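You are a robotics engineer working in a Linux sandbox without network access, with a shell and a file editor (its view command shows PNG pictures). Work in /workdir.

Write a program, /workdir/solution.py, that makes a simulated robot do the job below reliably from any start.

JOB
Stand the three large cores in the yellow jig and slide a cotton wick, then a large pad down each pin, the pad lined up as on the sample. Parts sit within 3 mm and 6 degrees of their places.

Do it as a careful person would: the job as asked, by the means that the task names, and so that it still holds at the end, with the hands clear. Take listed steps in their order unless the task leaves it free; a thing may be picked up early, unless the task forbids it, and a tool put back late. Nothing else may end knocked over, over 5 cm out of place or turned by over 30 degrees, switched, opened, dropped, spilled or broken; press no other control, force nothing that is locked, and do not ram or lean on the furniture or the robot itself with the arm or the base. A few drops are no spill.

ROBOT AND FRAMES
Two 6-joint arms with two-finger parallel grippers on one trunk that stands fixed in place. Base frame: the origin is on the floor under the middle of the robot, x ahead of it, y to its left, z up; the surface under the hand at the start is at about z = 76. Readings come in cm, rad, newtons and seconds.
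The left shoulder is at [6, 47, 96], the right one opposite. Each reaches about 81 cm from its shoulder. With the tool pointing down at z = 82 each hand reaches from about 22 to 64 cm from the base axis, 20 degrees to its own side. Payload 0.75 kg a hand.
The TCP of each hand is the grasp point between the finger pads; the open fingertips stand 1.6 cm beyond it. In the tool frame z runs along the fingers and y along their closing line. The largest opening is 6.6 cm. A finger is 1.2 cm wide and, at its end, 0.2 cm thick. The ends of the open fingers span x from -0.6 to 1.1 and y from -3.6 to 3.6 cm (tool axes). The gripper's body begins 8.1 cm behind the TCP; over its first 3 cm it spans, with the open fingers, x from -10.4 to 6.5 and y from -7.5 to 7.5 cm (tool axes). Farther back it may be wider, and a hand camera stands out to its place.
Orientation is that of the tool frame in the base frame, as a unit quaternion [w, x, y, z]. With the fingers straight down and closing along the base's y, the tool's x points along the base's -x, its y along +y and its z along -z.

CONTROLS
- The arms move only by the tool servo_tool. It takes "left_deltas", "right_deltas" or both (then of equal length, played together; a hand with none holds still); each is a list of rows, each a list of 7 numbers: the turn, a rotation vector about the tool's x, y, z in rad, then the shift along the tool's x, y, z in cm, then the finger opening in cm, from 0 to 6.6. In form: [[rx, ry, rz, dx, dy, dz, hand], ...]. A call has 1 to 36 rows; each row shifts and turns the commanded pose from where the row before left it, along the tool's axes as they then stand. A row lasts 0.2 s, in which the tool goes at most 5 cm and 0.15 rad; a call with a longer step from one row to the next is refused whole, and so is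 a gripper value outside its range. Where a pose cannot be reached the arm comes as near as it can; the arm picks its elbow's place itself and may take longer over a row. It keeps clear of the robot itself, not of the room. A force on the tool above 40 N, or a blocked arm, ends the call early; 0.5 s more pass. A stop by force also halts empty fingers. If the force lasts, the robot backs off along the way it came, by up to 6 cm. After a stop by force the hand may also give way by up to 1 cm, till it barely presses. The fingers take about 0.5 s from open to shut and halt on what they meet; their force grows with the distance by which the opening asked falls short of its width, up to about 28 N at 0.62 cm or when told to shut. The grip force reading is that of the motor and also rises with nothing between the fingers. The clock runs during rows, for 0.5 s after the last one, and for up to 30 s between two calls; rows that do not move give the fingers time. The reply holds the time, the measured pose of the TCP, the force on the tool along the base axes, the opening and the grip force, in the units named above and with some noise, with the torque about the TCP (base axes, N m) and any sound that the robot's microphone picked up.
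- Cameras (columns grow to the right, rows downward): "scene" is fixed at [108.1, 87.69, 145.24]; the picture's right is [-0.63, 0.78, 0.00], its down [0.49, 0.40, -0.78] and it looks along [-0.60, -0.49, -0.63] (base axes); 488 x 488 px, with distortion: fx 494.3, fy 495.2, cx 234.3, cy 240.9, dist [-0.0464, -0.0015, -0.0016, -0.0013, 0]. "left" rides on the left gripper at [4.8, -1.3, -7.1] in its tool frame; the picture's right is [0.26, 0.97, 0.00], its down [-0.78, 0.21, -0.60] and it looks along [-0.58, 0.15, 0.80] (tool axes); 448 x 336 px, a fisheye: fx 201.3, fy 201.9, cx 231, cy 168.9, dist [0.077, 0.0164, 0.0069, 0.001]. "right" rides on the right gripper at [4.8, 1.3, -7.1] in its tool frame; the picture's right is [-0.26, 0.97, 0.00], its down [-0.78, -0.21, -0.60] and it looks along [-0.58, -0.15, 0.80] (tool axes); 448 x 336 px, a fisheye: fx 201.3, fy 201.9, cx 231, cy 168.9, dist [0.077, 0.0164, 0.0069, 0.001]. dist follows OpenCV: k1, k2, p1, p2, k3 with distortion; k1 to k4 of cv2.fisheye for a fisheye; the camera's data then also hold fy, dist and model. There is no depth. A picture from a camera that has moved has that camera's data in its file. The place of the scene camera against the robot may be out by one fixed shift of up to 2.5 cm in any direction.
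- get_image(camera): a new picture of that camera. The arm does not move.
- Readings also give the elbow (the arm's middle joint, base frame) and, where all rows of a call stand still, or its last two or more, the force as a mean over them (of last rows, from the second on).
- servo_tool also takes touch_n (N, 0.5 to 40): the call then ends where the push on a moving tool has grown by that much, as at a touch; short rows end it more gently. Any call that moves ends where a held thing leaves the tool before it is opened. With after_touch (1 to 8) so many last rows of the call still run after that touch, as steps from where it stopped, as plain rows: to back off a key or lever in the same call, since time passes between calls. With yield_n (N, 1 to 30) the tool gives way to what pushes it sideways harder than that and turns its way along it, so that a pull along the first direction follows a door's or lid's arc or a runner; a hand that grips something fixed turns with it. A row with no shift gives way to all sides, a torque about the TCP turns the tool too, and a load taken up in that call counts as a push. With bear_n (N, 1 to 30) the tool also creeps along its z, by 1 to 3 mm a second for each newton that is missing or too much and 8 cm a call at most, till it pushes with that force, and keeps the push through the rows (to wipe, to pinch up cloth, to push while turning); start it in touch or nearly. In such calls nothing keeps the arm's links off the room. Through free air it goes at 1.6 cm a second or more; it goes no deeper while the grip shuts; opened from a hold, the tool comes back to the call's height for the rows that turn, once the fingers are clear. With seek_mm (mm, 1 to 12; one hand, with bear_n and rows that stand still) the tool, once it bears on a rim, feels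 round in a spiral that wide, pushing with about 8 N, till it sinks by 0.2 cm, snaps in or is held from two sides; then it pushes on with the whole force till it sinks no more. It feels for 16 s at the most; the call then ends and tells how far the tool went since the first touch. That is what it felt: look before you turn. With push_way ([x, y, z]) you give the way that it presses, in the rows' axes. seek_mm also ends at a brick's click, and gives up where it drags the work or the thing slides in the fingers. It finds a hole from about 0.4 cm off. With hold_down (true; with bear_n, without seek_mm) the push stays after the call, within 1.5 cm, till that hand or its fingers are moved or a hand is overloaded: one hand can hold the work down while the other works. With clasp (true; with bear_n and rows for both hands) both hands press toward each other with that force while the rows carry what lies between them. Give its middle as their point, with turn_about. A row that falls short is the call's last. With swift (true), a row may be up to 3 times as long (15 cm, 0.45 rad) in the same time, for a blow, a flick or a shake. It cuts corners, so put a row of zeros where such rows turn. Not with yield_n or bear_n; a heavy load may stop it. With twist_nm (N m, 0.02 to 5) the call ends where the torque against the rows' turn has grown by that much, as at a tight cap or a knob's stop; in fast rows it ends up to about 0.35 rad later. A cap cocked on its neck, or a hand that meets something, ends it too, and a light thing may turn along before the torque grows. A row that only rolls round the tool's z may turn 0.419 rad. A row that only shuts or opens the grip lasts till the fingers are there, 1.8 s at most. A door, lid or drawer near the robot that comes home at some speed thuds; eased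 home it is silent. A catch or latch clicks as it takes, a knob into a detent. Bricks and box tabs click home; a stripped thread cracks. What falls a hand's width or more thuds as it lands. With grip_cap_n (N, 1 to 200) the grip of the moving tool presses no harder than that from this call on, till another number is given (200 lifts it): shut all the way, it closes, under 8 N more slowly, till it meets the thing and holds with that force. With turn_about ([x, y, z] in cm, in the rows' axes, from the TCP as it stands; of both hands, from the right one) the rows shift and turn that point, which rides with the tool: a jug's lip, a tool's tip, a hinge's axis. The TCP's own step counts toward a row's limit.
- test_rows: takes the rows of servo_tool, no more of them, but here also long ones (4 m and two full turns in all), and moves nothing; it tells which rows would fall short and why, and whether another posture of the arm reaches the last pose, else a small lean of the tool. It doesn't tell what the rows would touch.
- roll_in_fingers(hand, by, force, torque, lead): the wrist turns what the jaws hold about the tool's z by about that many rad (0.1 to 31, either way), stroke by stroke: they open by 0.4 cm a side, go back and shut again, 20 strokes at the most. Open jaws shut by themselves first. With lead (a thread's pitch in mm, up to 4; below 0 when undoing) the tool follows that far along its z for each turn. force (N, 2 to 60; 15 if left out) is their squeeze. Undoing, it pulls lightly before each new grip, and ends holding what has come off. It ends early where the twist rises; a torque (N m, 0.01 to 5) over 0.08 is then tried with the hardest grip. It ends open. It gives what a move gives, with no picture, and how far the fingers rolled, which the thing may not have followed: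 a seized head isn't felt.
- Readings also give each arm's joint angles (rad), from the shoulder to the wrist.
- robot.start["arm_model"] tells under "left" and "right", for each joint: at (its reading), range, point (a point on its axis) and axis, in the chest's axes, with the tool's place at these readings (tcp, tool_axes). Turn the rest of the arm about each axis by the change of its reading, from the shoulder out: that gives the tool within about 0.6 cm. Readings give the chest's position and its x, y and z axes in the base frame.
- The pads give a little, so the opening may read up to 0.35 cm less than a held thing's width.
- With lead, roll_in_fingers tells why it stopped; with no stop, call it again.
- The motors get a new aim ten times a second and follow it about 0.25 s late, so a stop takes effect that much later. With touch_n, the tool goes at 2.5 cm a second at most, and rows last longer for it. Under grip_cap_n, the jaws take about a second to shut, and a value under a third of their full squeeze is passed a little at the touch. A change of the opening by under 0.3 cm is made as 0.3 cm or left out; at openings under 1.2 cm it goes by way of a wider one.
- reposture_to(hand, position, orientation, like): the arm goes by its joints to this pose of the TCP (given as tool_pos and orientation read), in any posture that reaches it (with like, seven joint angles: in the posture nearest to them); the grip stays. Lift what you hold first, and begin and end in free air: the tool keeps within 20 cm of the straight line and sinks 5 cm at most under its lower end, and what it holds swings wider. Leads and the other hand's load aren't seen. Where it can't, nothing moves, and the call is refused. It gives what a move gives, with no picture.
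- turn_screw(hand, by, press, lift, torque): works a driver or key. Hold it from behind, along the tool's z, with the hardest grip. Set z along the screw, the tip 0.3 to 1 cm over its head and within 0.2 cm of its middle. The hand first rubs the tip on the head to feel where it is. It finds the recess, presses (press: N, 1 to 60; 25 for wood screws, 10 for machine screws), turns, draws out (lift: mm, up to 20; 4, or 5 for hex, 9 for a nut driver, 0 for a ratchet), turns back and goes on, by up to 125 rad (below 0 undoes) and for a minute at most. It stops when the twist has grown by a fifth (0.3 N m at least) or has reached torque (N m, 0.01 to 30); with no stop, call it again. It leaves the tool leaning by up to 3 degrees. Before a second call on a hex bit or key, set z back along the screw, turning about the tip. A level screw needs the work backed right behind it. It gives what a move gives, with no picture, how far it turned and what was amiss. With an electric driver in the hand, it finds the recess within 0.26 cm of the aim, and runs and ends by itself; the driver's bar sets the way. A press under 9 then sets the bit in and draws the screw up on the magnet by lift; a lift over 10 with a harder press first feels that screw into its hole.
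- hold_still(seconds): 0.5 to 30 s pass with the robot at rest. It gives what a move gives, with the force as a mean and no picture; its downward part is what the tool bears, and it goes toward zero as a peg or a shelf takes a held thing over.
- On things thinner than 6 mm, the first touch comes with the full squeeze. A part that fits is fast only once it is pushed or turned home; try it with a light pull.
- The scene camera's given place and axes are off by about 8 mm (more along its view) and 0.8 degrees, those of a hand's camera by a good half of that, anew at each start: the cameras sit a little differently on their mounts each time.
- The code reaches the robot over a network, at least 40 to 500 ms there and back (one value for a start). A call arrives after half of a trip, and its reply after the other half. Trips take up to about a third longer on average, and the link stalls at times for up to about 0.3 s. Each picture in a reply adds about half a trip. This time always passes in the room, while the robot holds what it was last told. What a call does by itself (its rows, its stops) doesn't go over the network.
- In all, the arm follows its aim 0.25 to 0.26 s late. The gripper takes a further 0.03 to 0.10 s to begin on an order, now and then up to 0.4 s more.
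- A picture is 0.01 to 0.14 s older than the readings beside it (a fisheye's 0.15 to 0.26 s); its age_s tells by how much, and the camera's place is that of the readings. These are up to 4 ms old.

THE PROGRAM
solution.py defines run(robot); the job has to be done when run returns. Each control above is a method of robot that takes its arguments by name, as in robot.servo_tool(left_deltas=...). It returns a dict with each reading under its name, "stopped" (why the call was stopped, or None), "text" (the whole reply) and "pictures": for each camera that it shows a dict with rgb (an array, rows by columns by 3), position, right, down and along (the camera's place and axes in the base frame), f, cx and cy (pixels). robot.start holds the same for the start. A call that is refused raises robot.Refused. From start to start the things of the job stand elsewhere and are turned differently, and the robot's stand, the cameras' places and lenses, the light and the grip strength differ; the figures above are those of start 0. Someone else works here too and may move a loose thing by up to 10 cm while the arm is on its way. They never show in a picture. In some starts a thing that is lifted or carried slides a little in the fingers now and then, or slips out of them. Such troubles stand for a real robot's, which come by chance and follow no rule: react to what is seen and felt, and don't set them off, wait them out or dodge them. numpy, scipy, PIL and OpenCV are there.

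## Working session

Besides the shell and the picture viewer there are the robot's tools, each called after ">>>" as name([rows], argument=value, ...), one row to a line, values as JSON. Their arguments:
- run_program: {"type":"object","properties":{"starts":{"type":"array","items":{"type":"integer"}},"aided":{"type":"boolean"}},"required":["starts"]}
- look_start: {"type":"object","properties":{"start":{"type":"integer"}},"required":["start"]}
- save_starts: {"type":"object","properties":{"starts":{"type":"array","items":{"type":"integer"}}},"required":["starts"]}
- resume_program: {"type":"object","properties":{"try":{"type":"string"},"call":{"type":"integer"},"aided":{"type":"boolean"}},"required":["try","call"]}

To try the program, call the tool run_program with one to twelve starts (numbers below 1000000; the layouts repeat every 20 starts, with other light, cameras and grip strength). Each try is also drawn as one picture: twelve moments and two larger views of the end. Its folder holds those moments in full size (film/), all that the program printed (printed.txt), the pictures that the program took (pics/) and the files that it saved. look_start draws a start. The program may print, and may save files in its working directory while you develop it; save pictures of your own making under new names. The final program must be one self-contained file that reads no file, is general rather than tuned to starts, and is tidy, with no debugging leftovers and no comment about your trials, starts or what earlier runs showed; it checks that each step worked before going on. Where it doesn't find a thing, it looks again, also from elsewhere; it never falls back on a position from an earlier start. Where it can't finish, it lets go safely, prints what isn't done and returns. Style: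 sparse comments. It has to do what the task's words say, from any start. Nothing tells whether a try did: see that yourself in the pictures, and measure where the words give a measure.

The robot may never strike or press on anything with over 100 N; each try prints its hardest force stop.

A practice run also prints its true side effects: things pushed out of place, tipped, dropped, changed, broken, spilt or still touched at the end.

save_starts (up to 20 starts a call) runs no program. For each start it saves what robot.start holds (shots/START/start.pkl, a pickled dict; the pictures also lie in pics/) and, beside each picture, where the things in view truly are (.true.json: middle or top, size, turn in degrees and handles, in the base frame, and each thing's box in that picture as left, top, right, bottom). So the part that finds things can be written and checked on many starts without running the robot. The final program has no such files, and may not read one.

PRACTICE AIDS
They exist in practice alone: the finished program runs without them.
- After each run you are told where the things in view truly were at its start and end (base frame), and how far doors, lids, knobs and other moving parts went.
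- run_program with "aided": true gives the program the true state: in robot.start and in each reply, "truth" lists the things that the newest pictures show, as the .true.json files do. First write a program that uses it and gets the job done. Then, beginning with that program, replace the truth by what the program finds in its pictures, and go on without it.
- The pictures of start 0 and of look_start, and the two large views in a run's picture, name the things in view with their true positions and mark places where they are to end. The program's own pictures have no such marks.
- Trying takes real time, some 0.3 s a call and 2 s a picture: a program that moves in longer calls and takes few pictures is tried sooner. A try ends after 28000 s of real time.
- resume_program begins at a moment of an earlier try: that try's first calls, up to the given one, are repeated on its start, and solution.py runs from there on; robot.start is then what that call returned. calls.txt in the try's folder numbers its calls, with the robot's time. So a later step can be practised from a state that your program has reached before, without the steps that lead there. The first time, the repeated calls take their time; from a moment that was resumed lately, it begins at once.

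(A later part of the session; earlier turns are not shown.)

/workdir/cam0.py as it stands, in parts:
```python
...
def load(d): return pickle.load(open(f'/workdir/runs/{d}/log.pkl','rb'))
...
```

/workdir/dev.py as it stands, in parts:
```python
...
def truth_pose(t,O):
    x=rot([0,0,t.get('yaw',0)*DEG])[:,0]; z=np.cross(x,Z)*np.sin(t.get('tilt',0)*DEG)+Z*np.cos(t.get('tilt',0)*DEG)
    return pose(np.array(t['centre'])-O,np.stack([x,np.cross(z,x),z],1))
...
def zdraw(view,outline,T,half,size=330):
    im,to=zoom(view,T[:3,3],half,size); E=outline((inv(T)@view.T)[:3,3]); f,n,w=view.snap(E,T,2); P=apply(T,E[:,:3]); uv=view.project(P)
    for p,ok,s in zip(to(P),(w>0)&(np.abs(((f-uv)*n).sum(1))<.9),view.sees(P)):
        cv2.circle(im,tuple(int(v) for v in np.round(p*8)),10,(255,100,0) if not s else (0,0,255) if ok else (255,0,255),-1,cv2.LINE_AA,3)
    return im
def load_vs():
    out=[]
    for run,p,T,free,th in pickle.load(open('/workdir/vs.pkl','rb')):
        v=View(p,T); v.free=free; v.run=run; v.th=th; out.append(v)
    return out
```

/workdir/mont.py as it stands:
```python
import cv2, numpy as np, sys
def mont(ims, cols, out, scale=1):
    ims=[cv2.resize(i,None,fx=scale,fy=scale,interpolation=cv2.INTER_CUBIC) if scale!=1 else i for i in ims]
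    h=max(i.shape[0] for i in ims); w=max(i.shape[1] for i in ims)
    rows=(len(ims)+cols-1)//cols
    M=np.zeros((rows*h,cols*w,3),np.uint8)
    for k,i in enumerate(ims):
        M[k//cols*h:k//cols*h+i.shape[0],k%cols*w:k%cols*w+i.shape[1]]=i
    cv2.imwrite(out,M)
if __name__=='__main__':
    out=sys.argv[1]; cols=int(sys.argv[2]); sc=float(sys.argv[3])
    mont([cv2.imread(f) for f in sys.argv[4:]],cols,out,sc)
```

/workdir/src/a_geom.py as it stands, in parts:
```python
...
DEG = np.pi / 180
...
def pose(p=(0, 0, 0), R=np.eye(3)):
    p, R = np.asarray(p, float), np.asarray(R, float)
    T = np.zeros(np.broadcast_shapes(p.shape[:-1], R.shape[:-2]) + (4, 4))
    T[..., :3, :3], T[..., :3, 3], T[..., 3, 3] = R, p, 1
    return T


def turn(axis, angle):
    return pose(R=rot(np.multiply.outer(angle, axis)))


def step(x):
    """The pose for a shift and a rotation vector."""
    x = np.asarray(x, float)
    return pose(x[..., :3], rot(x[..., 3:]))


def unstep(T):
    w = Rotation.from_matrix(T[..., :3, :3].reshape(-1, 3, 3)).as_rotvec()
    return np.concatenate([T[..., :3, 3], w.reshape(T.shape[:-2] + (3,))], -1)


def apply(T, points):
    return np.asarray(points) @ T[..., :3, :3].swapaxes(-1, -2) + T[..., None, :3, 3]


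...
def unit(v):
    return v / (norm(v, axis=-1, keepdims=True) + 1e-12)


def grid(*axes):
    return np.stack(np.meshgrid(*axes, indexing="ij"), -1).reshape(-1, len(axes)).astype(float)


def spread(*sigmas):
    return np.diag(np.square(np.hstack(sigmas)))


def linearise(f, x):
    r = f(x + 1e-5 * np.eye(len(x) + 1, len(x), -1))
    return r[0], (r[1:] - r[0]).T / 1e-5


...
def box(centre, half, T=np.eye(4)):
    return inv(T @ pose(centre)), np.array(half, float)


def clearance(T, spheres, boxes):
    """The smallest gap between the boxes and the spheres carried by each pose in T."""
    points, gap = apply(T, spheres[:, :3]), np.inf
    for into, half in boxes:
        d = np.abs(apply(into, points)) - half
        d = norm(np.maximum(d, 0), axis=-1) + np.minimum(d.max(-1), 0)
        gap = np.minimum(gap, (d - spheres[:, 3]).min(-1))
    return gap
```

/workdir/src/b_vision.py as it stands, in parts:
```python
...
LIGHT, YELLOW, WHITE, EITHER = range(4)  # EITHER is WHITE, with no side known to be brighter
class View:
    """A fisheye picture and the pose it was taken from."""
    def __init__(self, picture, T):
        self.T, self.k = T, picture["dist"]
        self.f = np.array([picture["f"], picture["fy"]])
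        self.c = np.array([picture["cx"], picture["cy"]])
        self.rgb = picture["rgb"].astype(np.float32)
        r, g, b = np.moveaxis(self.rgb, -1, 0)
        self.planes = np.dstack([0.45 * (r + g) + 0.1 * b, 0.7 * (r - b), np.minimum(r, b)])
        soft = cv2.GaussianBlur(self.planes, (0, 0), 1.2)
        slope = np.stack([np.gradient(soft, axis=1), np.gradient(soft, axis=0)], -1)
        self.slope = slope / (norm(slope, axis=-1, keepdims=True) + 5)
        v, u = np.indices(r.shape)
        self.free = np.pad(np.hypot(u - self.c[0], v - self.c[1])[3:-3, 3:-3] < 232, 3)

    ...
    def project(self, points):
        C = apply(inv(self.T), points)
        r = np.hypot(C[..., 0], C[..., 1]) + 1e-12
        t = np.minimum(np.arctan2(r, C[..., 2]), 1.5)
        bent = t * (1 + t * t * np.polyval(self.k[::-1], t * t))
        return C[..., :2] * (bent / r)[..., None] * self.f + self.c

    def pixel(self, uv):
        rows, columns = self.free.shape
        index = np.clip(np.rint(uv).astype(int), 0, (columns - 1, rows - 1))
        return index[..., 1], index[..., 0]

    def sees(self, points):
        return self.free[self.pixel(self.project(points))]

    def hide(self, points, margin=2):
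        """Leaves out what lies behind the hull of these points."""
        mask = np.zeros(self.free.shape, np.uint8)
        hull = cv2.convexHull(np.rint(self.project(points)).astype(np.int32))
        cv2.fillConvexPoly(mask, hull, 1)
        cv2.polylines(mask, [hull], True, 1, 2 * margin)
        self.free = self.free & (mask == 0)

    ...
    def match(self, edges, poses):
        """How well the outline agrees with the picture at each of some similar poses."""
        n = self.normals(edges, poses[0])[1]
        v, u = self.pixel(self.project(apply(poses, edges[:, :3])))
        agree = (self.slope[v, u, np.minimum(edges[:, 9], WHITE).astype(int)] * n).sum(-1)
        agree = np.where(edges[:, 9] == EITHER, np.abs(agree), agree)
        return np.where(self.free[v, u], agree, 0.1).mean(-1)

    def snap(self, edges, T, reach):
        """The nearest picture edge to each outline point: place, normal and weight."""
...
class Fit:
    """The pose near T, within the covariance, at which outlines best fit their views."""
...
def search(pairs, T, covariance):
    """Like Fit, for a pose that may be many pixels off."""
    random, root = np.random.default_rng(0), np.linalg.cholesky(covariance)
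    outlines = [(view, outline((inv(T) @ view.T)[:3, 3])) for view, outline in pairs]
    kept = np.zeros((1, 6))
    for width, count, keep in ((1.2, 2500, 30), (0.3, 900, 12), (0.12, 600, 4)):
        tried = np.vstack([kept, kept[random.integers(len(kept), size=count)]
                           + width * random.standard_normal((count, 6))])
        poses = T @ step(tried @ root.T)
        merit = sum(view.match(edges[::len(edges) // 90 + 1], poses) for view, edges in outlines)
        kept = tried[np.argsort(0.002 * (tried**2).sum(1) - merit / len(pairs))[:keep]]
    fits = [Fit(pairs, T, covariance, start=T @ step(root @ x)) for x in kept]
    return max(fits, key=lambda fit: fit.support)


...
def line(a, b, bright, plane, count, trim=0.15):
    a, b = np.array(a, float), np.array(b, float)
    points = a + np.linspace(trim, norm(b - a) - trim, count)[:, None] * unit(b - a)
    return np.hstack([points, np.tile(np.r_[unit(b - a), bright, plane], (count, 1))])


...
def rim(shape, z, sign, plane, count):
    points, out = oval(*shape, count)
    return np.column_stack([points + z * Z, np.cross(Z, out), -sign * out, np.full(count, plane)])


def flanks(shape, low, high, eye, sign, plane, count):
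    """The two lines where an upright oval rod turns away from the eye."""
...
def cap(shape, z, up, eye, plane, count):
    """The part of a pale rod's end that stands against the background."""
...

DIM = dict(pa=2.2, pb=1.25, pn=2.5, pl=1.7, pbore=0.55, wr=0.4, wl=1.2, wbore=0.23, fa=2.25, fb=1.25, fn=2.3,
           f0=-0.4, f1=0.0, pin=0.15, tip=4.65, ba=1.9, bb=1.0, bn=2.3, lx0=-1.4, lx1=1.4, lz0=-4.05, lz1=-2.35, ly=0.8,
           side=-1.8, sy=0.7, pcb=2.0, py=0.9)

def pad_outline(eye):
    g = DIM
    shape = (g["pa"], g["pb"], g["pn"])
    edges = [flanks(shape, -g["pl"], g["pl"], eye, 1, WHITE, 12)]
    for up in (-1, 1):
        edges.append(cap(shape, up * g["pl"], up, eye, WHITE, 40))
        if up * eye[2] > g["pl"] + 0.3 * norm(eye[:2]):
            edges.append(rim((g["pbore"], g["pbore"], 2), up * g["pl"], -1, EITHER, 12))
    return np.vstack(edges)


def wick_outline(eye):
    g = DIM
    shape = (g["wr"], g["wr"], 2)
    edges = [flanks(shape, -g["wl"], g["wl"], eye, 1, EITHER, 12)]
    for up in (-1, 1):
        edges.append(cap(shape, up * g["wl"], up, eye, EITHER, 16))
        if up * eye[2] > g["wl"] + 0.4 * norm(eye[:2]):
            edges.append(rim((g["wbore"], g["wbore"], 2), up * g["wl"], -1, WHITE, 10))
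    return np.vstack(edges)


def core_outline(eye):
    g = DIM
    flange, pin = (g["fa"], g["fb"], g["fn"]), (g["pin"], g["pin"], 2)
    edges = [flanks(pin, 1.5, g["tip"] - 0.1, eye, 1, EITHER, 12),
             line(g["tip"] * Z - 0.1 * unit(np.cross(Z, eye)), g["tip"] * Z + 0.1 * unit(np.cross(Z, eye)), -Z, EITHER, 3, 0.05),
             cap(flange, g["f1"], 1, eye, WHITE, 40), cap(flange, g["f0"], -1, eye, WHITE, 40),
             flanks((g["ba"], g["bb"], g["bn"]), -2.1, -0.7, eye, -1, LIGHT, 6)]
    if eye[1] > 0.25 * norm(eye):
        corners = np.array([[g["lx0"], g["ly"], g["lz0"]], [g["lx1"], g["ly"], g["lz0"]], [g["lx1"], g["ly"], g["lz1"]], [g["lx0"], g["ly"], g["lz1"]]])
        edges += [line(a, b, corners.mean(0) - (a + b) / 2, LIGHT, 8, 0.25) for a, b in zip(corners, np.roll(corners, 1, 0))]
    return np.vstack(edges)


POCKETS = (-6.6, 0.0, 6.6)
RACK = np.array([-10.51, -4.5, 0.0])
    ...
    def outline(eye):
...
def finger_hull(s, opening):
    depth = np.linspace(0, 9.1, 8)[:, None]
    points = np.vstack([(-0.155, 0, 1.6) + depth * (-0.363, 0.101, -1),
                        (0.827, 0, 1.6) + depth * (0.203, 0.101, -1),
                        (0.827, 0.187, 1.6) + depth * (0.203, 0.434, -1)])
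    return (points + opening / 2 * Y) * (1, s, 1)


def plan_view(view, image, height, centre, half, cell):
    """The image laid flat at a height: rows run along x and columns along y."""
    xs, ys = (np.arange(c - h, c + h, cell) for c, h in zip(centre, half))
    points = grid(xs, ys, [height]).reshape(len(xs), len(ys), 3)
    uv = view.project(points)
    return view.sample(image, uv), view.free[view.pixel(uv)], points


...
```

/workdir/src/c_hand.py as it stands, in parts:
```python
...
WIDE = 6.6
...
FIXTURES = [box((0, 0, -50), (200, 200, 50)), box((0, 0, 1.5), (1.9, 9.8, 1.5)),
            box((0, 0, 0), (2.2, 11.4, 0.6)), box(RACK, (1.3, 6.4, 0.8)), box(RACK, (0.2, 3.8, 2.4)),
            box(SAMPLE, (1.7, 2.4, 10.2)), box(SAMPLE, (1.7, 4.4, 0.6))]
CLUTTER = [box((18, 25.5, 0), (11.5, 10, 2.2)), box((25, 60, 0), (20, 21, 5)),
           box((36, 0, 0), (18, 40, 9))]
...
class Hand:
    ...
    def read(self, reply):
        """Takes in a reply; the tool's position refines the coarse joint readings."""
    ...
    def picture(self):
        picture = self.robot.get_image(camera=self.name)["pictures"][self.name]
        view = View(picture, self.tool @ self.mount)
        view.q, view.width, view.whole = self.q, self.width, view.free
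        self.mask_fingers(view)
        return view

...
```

View /workdir/v/a.png

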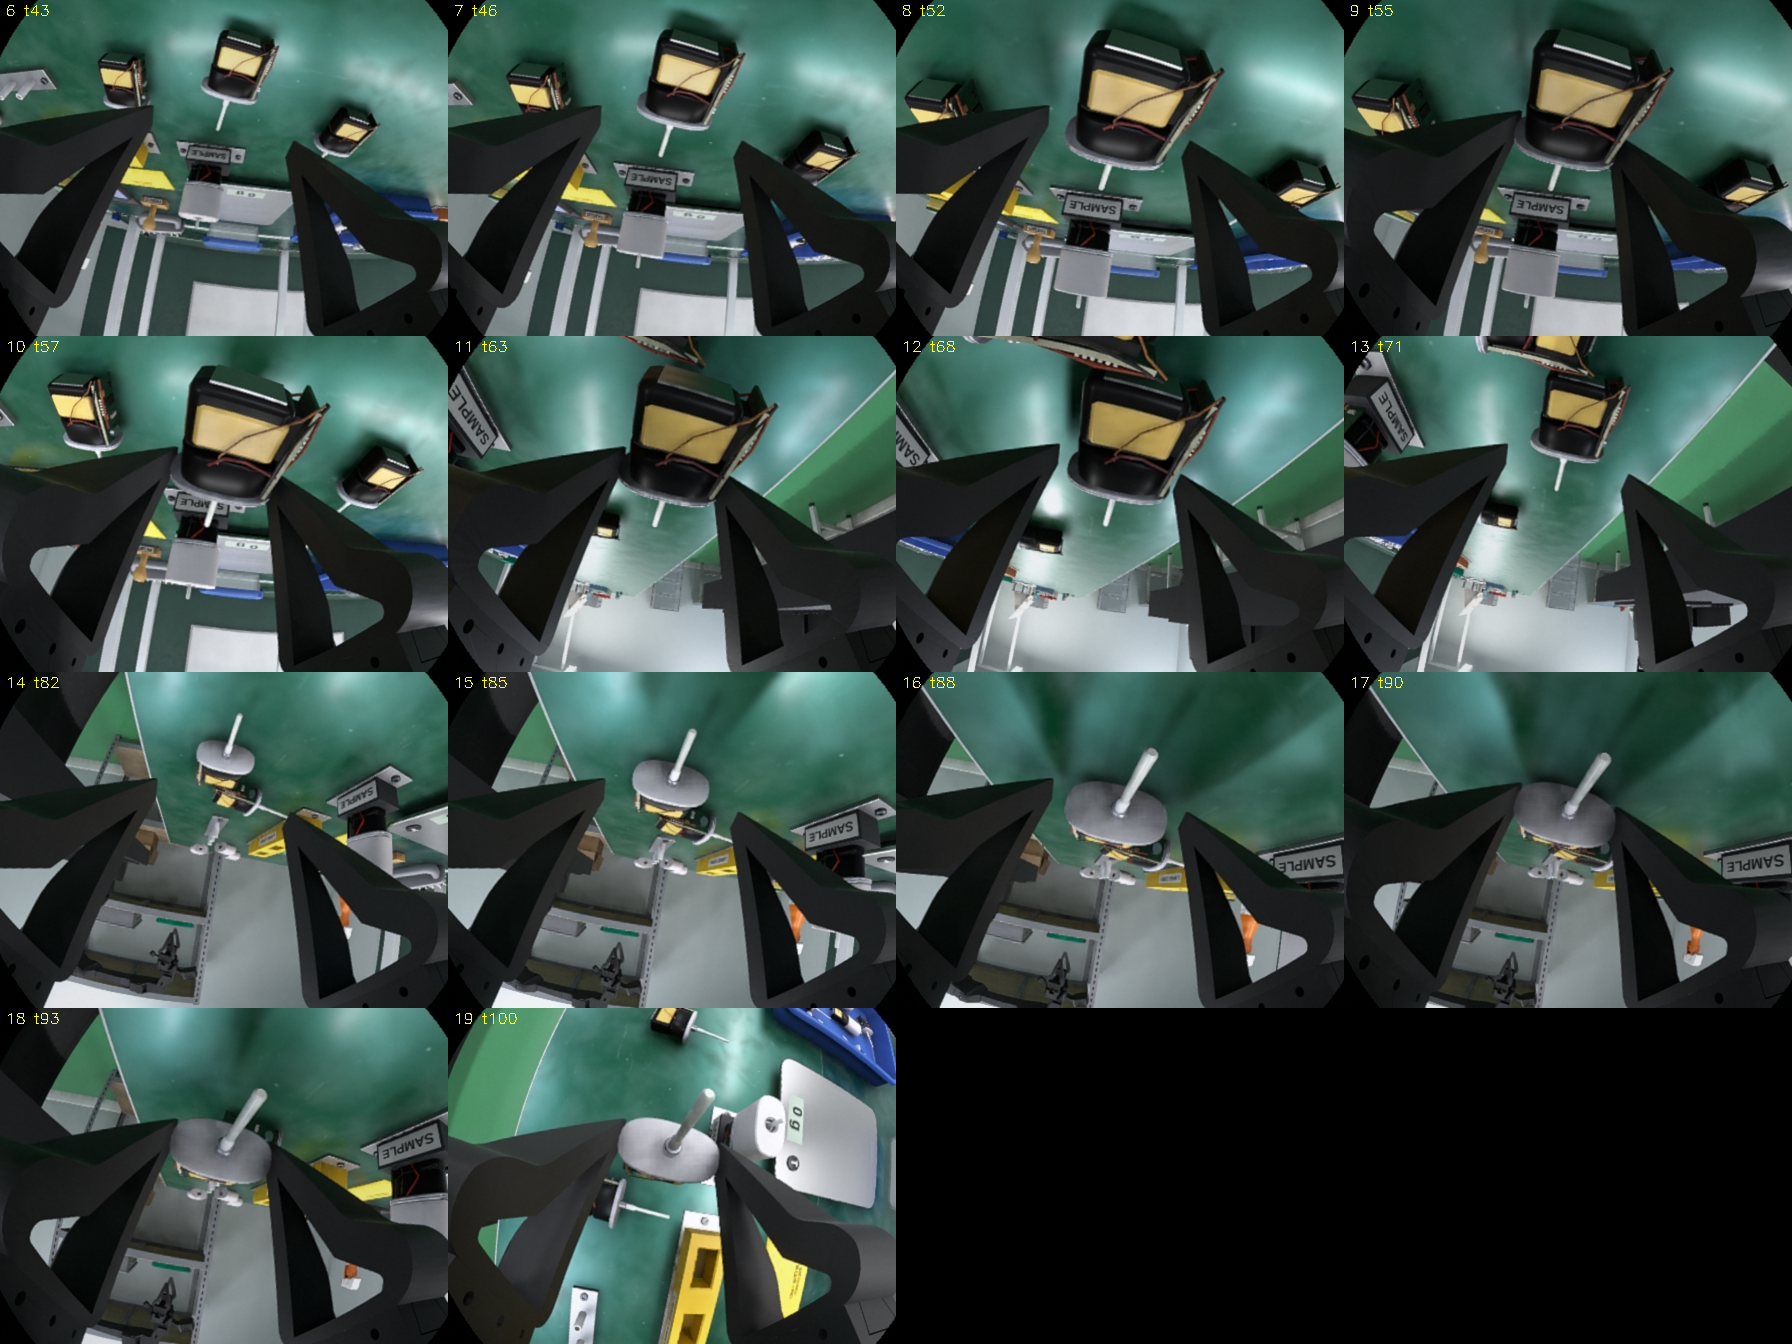

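```bash
cd /workdir && cat >> dev.py <<'E'
def load_run(run):
    run=sorted(glob.glob('/workdir/runs/*/log.pkl'))[-1] if run=='last' else f'/workdir/runs/{run}/log.pkl'
    return pickle.load(open(run,'rb'))
def view_of(e):
    v=View(e['pic'],e['T']); v.q,v.width,v.whole,v.tool,v.truth,v.n=e['q'],e['width'],v.free,e['tool'],e['truth'],e['n']
    for s in(-1,1): v.hide(apply(e['tool'],finger_hull(s,v.width)))
    return v
def fit_dims(groups,outline,keys,rounds=3):
    Ts=[T for vs,T in groups]
    for it in range(rounds):
        H=np.diag([1/.3**2 if k[-1]!='n' else 1/.5**2 for k in keys]); g=np.zeros(len(keys)); sup=[]
        for i,(vs,T0) in enumerate(groups):
            f=Fit([(v,outline) for v in vs],T0,spread([.2]*3,[.04]*3),(4,3,2,2),start=Ts[i]); T=Ts[i]=f.T; sup.append(f.support); R=[]
            for v in vs:
                eye=(inv(T)@v.T)[:3,3]; E=outline(eye); fd,n,w=v.snap(E,T,2); w=w*v.sees(apply(T,E[:,:3]))
                res=lambda E,d:((v.project(apply(T@step(d),E[:,:3]))-fd)*n).sum(-1)
                r,J=linearise(lambda d:res(E,d),np.zeros(6)); D=[]
                for k in keys:
                    DIM[k]+=1e-5; E2=outline(eye); DIM[k]-=1e-5
                    D.append(np.clip((res(E2,np.zeros(6))-r)/1e-5,-60,60) if len(E2)==len(E) else 0*r)
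                R.append(np.column_stack([J,*D,r])*(w/np.sqrt(1+(r/.5)**2))[:,None])
            R=np.vstack(R); M=R.T@R; M[:6,:6]+=inv(spread([.06]*3,[.02]*3)); pr=inv(spread([.06]*3,[.02]*3))@unstep(inv(T0)@T); M[:6,-1]+=pr; M[-1,:6]+=pr
            S=M[6:,6:]-M[6:,:6]@inv(M[:6,:6])@M[:6,6:]; H+=S[:-1,:-1]; g+=S[:-1,-1]
        d=-np.linalg.solve(H,g)
        for k,x in zip(keys,d): DIM[k]+=x
        print({k:round(float(DIM[k]),3) for k in keys},np.round(sup,2))
    print('off',np.array([unstep(inv(T0)@T) for (vs,T0),T in zip(groups,Ts)]).round(2))
    return Ts
E
cat > t.py <<'E'
exec(open('dev.py').read())
VS=load_vs(); P=[e for e in load_run('009_start3') if e['k']=='pic']; V=[view_of(e) for e in P]; O=np.array([48.5,-2,76])
def groups(name,half,n):
    G=[]
    for run in('004_start3','004_start6'):
        vs=[v for v in VS if v.run==run]
        for nm,T in vs[0].th:
            if nm==name:
                c=[v for v in vs if v.sees(apply(T,grid((-.5,.5),(-.3,.3),(-.8,.8))*half)).all()]
                c.sort(key=lambda v:norm(v.T[:3,3]-T[:3,3])); G.append((c[:n],T))
    return [g for g in G if len(g[0])>2]
G=groups('large core',5,8)
G+=[([V[i] for i in(6,7,8)],truth_pose(dict(centre=[38.2,18.5,77.3],yaw=79,tilt=85),O)),([V[i] for i in(12,13,14,15,16)],truth_pose(dict(centre=[35.4,16,77.3],yaw=-178,tilt=85),O))]
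Ts=fit_dims(G,core_outline,'fa fb fn f0 f1 pin tip ba bb lx0 lx1 lz0 lz1 ly'.split(),5)
ims=[zdraw(v,core_outline,T,5) for (vs,_),T in zip(G[-2:],Ts[-2:]) for v in vs[-3:]]+[zdraw(G[i][0][0],core_outline,Ts[i],5) for i in(0,3)]
G=groups('large pad',3.2,10); Ts=fit_dims(G,pad_outline,'pa pb pn pl pbore'.split()); ims+=[zdraw(G[i][0][0],pad_outline,Ts[i],3.2) for i in(0,3)]
G=groups('cotton wick',2,10); Ts=fit_dims(G,wick_outline,'wr wl wbore'.split()); ims+=[zdraw(G[i][0][0],wick_outline,Ts[i],2) for i in(0,3)]
mont(ims,4,'v/a.png')
E
export OMP_NUM_THREADS=1; time python3 t.py
```

```text
{'fa': 2.235, 'fb': 1.237, 'fn': 2.479, 'f0': -0.351, 'f1': -0.019, 'pin': 0.153, 'tip': 4.642, 'ba': 1.857, 'bb': 1.132, 'lx0': -1.399, 'lx1': 1.313, 'lz0': -4.01, 'lz1': -2.326, 'ly': 0.797} [0.71 0.76 0.66 0.67 0.87 0.78 0.6  0.54]
{'fa': 2.224, 'fb': 1.229, 'fn': 2.58, 'f0': -0.335, 'f1': -0.024, 'pin': 0.154, 'tip': 4.631, 'ba': 1.831, 'bb': 1.248, 'lx0': -1.401, 'lx1': 1.28, 'lz0': -3.951, 'lz1': -2.32, 'ly': 0.783} [0.79 0.77 0.69 0.71 0.9  0.83 0.68 0.59]
{'fa': 2.218, 'fb': 1.224, 'fn': 2.617, 'f0': -0.325, 'f1': -0.024, 'pin': 0.154, 'tip': 4.633, 'ba': 1.821, 'bb': 1.286, 'lx0': -1.404, 'lx1': 1.255, 'lz0': -3.85, 'lz1': -2.32, 'ly': 0.787} [0.81 0.85 0.74 0.77 0.93 0.89 0.71 0.61]
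{'fa': 2.214, 'fb': 1.221, 'fn': 2.639, 'f0': -0.326, 'f1': -0.027, 'pin': 0.155, 'tip': 4.636, 'ba': 1.817, 'bb': 1.304, 'lx0': -1.406, 'lx1': 1.244, 'lz0': -3.841, 'lz1': -2.323, 'ly': 0.787} [0.81 0.87 0.79 0.77 0.94 0.92 0.75 0.66]
{'fa': 2.211, 'fb': 1.219, 'fn': 2.659, 'f0': -0.327, 'f1': -0.03, 'pin': 0.155, 'tip': 4.636, 'ba': 1.815, 'bb': 1.313, 'lx0': -1.409, 'lx1': 1.237, 'lz0': -3.838, 'lz1': -2.325, 'ly': 0.788} [0.81 0.87 0.79 0.77 0.94 0.92 0.76 0.66]
off [[ 0.03  0.07  0.02 -0.   -0.01 -0.  ]
 [ 0.09  0.03 -0.07  0.01 -0.01  0.  ]
 [ 0.03  0.05 -0.01  0.02  0.    0.  ]
 [-0.    0.09  0.04  0.    0.   -0.01]
 [ 0.08  0.06 -0.01  0.01 -0.01 -0.  ]
 [ 0.05  0.06 -0.03  0.01  0.01 -0.01]
 [ 0.   -0.    0.03  0.01 -0.01 -0.01]
 [ 0.04  0.03  0.03  0.01 -0.    0.  ]]
{'pa': 2.187, 'pb': 1.237, 'pn': 2.659, 'pl': 1.658, 'pbore': 0.491} [0.92 0.72 0.93 0.95 0.83 0.93]
{'pa': 2.186, 'pb': 1.243, 'pn': 2.684, 'pl': 1.644, 'pbore': 0.458} [0.96 0.75 0.98 0.96 0.85 0.96]
{'pa': 2.187, 'pb': 1.248, 'pn': 2.681, 'pl': 1.637, 'pbore': 0.438} [0.98 0.76 1.   0.97 0.86 0.98]
off [[ 0.    0.07 -0.02  0.03 -0.01 -0.01]
 [-0.02  0.06 -0.04  0.02 -0.    0.01]
 [ 0.01  0.12 -0.03  0.02  0.   -0.01]
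 [ 0.06  0.09 -0.04  0.02 -0.    0.  ]
 [-0.    0.13 -0.   -0.01  0.01 -0.02]
 [ 0.04 -0.09 -0.1  -0.02 -0.    0.01]]
{'wr': 0.4, 'wl': 1.184, 'wbore': 0.216} [0.86 0.86 0.9  0.81 0.84 0.88]
{'wr': 0.4, 'wl': 1.178, 'wbore': 0.211} [0.86 0.86 0.91 0.82 0.85 0.89]
{'wr': 0.4, 'wl': 1.177, 'wbore': 0.21} [0.86 0.86 0.91 0.82 0.85 0.88]
off [[-0.01 -0.01  0.04 -0.   -0.01  0.  ]
 [ 0.01  0.    0.02 -0.01 -0.01 -0.  ]
 [ 0.02  0.01  0.02 -0.   -0.01 -0.  ]
 [-0.    0.    0.04 -0.   -0.01  0.  ]
 [-0.    0.01  0.03 -0.   -0.01  0.  ]
 [ 0.    0.    0.03 -0.01 -0.01 -0.  ]]
real	0m36.765s
user	0m31.783s
sys	0m3.188s
```

View /workdir/v/a.png

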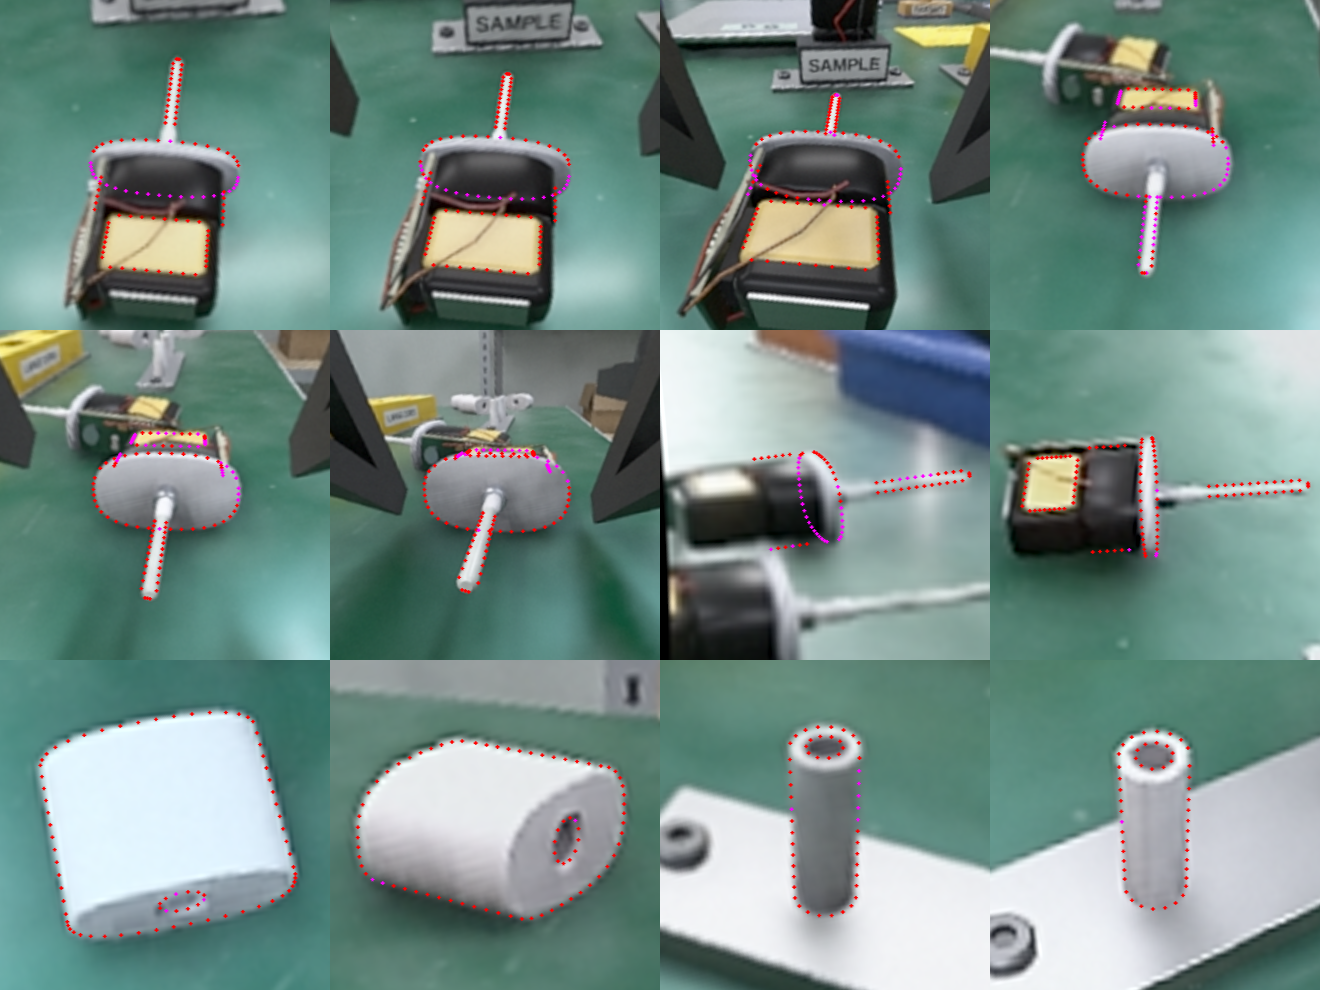

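```bash
cd /workdir && python3 - <<'E'
s=open('src/b_vision.py').read()
a=s.index('DIM = dict('); b=s.index('POCKETS = (')
s=s[:a]+'''def pad_outline(eye):
    shape = (2.187, 1.248, 2.68)
    return np.vstack([flanks(shape, -1.64, 1.64, eye, 1, WHITE, 12)]
                     + [cap(shape, up * 1.64, up, eye, WHITE, 40) for up in (-1, 1)])


def wick_outline(eye):
    shape = (0.4, 0.4, 2)
    edges = [flanks(shape, -1.18, 1.18, eye, 1, EITHER, 12)]
    for up in (-1, 1):
        edges.append(cap(shape, up * 1.18, up, eye, EITHER, 16))
        if up * eye[2] > 1.2 + 0.4 * norm(eye[:2]):
            edges.append(rim((0.21, 0.21, 2), up * 1.18, -1, WHITE, 10))
    return np.vstack(edges)


PIN_TIP = 4.64


def core_outline(eye):
    flange, across = (2.21, 1.22, 2.66), 0.1 * unit(np.cross(Z, eye))
    edges = [flanks((0.155, 0.155, 2), 1.5, PIN_TIP - 0.1, eye, 1, EITHER, 12),
             line(PIN_TIP * Z - across, PIN_TIP * Z + across, -Z, EITHER, 3, 0.05),
             cap(flange, -0.03, 1, eye, WHITE, 40), cap(flange, -0.33, -1, eye, WHITE, 40),
             flanks((1.83, 1.15, 3), -2.1, -0.7, eye, -1, LIGHT, 6)]
    if eye[1] > 0.3 * norm(eye):
        label = np.array([[-1.41, 0.79, -3.84], [1.24, 0.79, -3.84], [1.24, 0.79, -2.32], [-1.41, 0.79, -2.32]])
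        edges += [line(a, b, label.mean(0) - (a + b) / 2, LIGHT, 8, 0.25)
                  for a, b in zip(label, np.roll(label, 1, 0))]
    edges = np.vstack(edges)
    solid = [box((0.1, 0, -2.5), (1.8, 0.7, 2.1)), box((0, 0, -1.3), (1.5, 1.05, 0.9)),
             box((0, 0, -0.18), (1.85, 0.9, 0.1))]
    return edges[~blocked(edges[:, :3], eye, solid)]


'''+s[b:]
s=s.replace('''    def sees(self, points):
        return self.free[self.pixel(self.project(points))]
''','''    def sees(self, points):
        return self.free[self.pixel(self.project(points))] & ~blocked(points, self.T[:3, 3], self.screens)

    def behind(self, screens):
        """The same view, leaving out what these boxes hide."""
        other = copy.copy(self)
        other.screens = screens
        return other
''')
s=s.replace('''self.T, self.k = T, picture["dist"]''','''self.T, self.k, self.screens = T, picture["dist"], []''')
s=s.replace('''    outlines = [(view, outline((inv(T) @ view.T)[:3, 3])) for view, outline in pairs]
''','''    outlines = [(view, outline((inv(T) @ view.T)[:3, 3])) for view, outline in pairs]
    outlines = [(view, edges[~blocked(apply(T, edges[:, :3]), view.T[:3, 3], view.screens)])
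                for view, edges in outlines]
''')
s=s.replace('''        merit = sum(view.match(edges[::len(edges) // 90 + 1], poses) for view, edges in outlines)
''','''        merit = sum(view.match(edges[::len(edges) // 90 + 1], poses) for view, edges in outlines if len(edges))
''')
open('src/b_vision.py','w').write(s)
s=open('src/a_geom.py').read()
s=s.replace('''def clearance(T, spheres, boxes):
    """The smallest gap between the boxes and the spheres carried by each pose in T."""
    points, gap = apply(T, spheres[:, :3]), np.inf
    for into, half in boxes:
        d = np.abs(apply(into, points)) - half
        d = norm(np.maximum(d, 0), axis=-1) + np.minimum(d.max(-1), 0)
        gap = np.minimum(gap, (d - spheres[:, 3]).min(-1))
    return gap
''','''def distance(points, boxes):
    nearest = np.inf
    for into, half in boxes:
        x, y, z = np.moveaxis(np.abs(apply(into, points)) - half, -1, 0)
        outside = np.sqrt(np.maximum(x, 0) ** 2 + np.maximum(y, 0) ** 2 + np.maximum(z, 0) ** 2)
        nearest = np.minimum(nearest, outside + np.minimum(np.maximum(np.maximum(x, y), z), 0))
    return nearest


def gaps(T, spheres, boxes):
    """The gap between the boxes and each sphere, for each pose in T that carries the spheres."""
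    points = apply(T, spheres[:, :3])
    return distance(points.reshape(-1, 3), boxes).reshape(points.shape[:-1]) - spheres[:, 3]


def blocked(points, eye, boxes):
    """Which points have a box between them and the eye."""
    hit = np.zeros(len(points), bool)
    for into, half in boxes:
        start = apply(into, points)
        ends = (np.array([-half, half])[:, None] - start) / (apply(into, [eye]) - start + 1e-9)
        enter, leave = ends.min(0).max(1), ends.max(0).min(1)
        hit |= (np.maximum(enter, 0) < np.minimum(leave, 1))
    return hit
''')
open('src/a_geom.py','w').write(s)
E
cat > src/d_plan.py <<'E'

# ---------------------------------------------------------------- parts

FLIP_Z, FLIP_X = turn(Z, np.array([0, np.pi])), turn(X, np.array([0, np.pi]))


def grasps(point, depth, angles):
    """Tool poses on a part: closing along its x, leaning from its axis, the camera on either side."""
    down = pose(R=np.column_stack([Y, X, -Z]))
    leaning = pose(point) @ turn(X, -np.array(angles) * DEG) @ down
    return (leaning[:, None] @ FLIP_Z @ pose((-0.3, 0, -depth))).reshape(-1, 4, 4)


class Kind:
    """A sort of part; its z runs along the pin or the bore."""

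    def __init__(self, name, outline, blocks, same, holds, rests, width, force, seat, travel):
        self.name, self.outline, self.blocks, self.same = name, outline, blocks, same.reshape(-1, 4, 4)
        self.holds, self.rests, self.width, self.force = holds, np.array(rests), width, force
        self.seat, self.travel = seat, travel
        self.spheres = np.vstack([grid(*(np.linspace(c - h, c + h, int(h * 1.5) + 2)
                                         for c, h in zip(*block)), [0]) for block in blocks])
        self.wide, self.ajar = min(width + 2, WIDE), width + 0.9


CORE = Kind("core", core_outline,
            blocks=[((0, 0, -2.3), (1.95, 0.9, 2.3)), ((0, 0, -0.2), (2.2, 1.2, 0.2)), ((0, 0, 2.3), (0.2, 0.2, 2.3))],
            same=FLIP_Z, holds=grasps((0, 0, -0.2), 0.9, range(30, 141, 5)),
            rests=[pose(1.34 * Z) @ turn(X, 85 * DEG) @ flip for flip in FLIP_Z],
            width=4.4, force=25, seat=5.1, travel=3.2)
PAD = Kind("pad", pad_outline, blocks=[((0, 0, 0), (2.2, 1.25, 1.7))],
           same=FLIP_Z[:, None] @ FLIP_X, holds=grasps((0, 0, 0.1), 0.9, range(25, 91, 5)),
           rests=[pose(1.25 * Z) @ turn(X, 90 * DEG), pose(1.7 * Z)],
           width=4.4, force=12, seat=1.7, travel=5.1)
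WICK = Kind("wick", wick_outline, blocks=[((0, 0, 0), (0.4, 0.4, 1.2))],
            same=turn(Z, np.arange(0, 360, 20) * DEG)[:, None] @ FLIP_X, holds=grasps((0, 0, 0.4), 1.1, (25, 35, 45)),
            rests=[pose(0.4 * Z) @ turn(X, 90 * DEG), pose(1.2 * Z)],
            width=0.8, force=10, seat=1.2, travel=5.0)


class Part:
    def __init__(self, kind, T):
        self.kind, self.T, self.placed = kind, T, False

    def boxes(self, grow=0.0):
        return [box(centre, np.add(half, grow), self.T) for centre, half in self.kind.blocks]


def colour_mask(view, kind):
    """Where a picture has the part's colour: black for a core, white for the others."""
    low, high = view.rgb.min(2), view.rgb.max(2)
    table = np.median(high[view.free & (view.rgb[..., 1] > 1.4 * view.rgb[..., 0] + 8)])
    if kind is CORE:
        return (high < 0.55 * table) | (view.planes[..., YELLOW] > 0.12 * high + 6)
    return (low > 0.68 * high) & (high > 0.9 * table)


def find_parts(kind, views, taken):
    """Loose parts of a kind on the table, best seen first, away from the boxes that are taken."""
    size, cell = (5 if kind is WICK else 11), 0.25
    share, seen = 0, 0
    for view in views:
        mask = colour_mask(view, kind).astype(np.float32)
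        flat, free, points = plan_view(view, mask, 1.3 * kind.rests[0][2, 3], (0, 6), (23, 41), cell)
        eye = view.T[:3, 3] - points
        weight = free * (eye[..., 2] / norm(eye, axis=-1)) ** 3 / norm(eye, axis=-1) ** 2
        share, seen = share + flat * weight, seen + weight
    share = cv2.blur(share / (seen + 1e-5), (size, size))
    share[distance(points.reshape(-1, 3), taken).reshape(share.shape) < 0.3] = 0
    fits = []
    for _ in range(14):
        at = np.unravel_index(share.argmax(), share.shape)
        if share[at] < 0.3:
            break
        share[norm(points - points[at], axis=-1) < 0.28 * size] = 0
        fits += identify(kind, views, points[at] * (1, 1, 0))
    found = []
    for merit, T in sorted(fits, key=lambda fit: -fit[0]):
        if merit > 0.62 and all(norm(T[:3, 3] - other[:3, 3]) > 0.25 * size for _, other in found):
            found.append((merit, T))
    return found


def identify(kind, views, spot):
    """Tries a part in each way it can rest near a spot; gives how well each does, and its pose."""
    around = spot + grid((-2, 0, 2), (-2, 0, 2), [1.5]) * (1, 1, kind.rests[0][2, 3])
    views = [view for view in views if view.sees(around).mean() > 0.7 and view.T[2, 3] > 5]
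    views = sorted(views, key=lambda view: norm(view.T[:3, 3] - spot) ** 2 / view.T[2, 3])[:3]
    if not views:
        return []
    shifts = np.arange(-5, 5.1) * (0.15 if kind is WICK else 0.3)
    shifts = pose(spot + grid(shifts, shifts, [0])[np.roll(np.arange(121), -60)])
    middle = pose((0, 0, 2.4 if kind is CORE else 0))
    results = []
    for rest in kind.rests:
        tried = []
        for yaw in np.arange(0, 360 if kind is CORE else 180, 12) * DEG:
            poses = shifts @ turn(Z, yaw) @ pose((rest @ middle)[:3, 3] * (1, 1, 0)) @ rest
            merit = sum(view.match(kind.outline((inv(poses[0]) @ view.T)[:3, 3])[::2], poses) for view in views)
            tried.append((merit.max() / len(views), poses[merit.argmax()]))
        merit, T = max(tried, key=lambda entry: entry[0])
        if merit > 0.25:
            fit = Fit([(view, kind.outline) for view in views], T, on_table(T, 0.4, 0.15), (4, 3, 3, 2, 2))
            results.append((fit.support, fit.T))
    return results


def on_table(T, shift, swing):
    """The covariance, in its own frame, of a part that is free to slide and turn on the table."""
    into = np.kron(np.eye(2), T[:3, :3].T)
    return into @ spread(shift, shift, 0.1, 0.035, 0.035, swing) @ into.T

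E
cat > t.py <<'E'
exec(open('dev.py').read())
VS=load_vs()
for run in('004_start3','004_start6'):
    vs=[v for v in VS if v.run==run]
    for sub in(vs[0:4]+vs[24:28],vs[8:12]+vs[32:36],vs[17:21]+vs[41:45]):
        for kind,nm in((CORE,'large core'),(PAD,'large pad'),(WICK,'cotton wick')):
            t=time.time(); F=find_parts(kind,sub,FIXTURES[1:]+CLUTTER); out=[]
            for m,T in F:
                U=min([U for n,U in vs[0].th if n==nm],key=lambda U:norm(U[:3,3]-T[:3,3])); d=min(unstep(inv(U)@T@kind.same),key=lambda d:norm(d[3:]))
                out.append('%.2f:%.2f/%.0f'%(m,norm(d[:3]),norm(d[3:])/DEG)+('' if norm(d[:3])<1 else str(T[:2,3].round())))
            print(run,nm,*out,'%.1fs'%(time.time()-t))
E
export OMP_NUM_THREADS=1; time python3 t.py
```

```text
004_start3 large core 0.95:0.08/1 0.94:0.06/1 15.4s
004_start3 large pad 1.00:0.08/2 1.00:0.10/0 0.68:0.10/81 4.3s
004_start3 cotton wick 0.66:21.09/90[ 10. -10.] 0.66:21.15/90[ 10. -12.] 0.64:22.71/90[ 12. -12.] 0.63:21.16/89[ 10. -13.] 6.6s
004_start3 large core 0.91:0.07/1 0.87:0.21/1 19.1s
004_start3 large pad 1.00:0.11/2 5.3s
004_start3 cotton wick 0.72:23.52/90[ 12. -15.] 0.69:21.50/90[ 10. -14.] 0.69:18.03/89[ -1. -23.] 0.67:21.06/90[ 10. -12.] 0.62:19.57/90[  8. -13.] 6.1s
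004_start3 large core 0.97:0.06/1 0.90:0.15/1 0.85:0.07/1 16.1s
004_start3 large pad 1.00:0.05/1 0.76:0.82/90 4.6s
004_start3 cotton wick 0.69:10.09/90[ -7. -18.] 5.2s
004_start6 large core 0.97:0.08/1 0.90:0.09/0 0.88:0.11/1 16.0s
004_start6 large pad 1.00:0.11/1 1.00:0.25/2 0.88:0.15/1 5.7s
004_start6 cotton wick 0.64:21.18/90[ 10. -14.] 0.62:21.41/89[ 11. -10.] 7.0s
004_start6 large core 0.93:0.07/1 16.6s
004_start6 large pad 1.00:0.08/1 1.00:0.10/2 1.00:0.08/1 4.7s
004_start6 cotton wick 0.69:5.02/90[-15.  -0.] 0.68:21.32/89[ 10. -12.] 0.66:21.58/90[ 11. -10.] 0.62:19.69/90[  9. -11.] 5.2s
004_start6 large core 0.91:0.08/1 0.84:0.15/1 0.79:0.33/1 15.2s
004_start6 large pad 1.00:0.22/1 0.99:0.15/1 0.93:0.12/1 5.9s
004_start6 cotton wick 0.65:20.36/90[ 10. -10.] 0.64:21.21/6[ 10. -13.] 0.63:19.53/90[  9. -12.] 0.62:22.67/90[ 12. -12.] 6.5s
real	2m52.448s
user	2m47.541s
sys	0m2.412s
```

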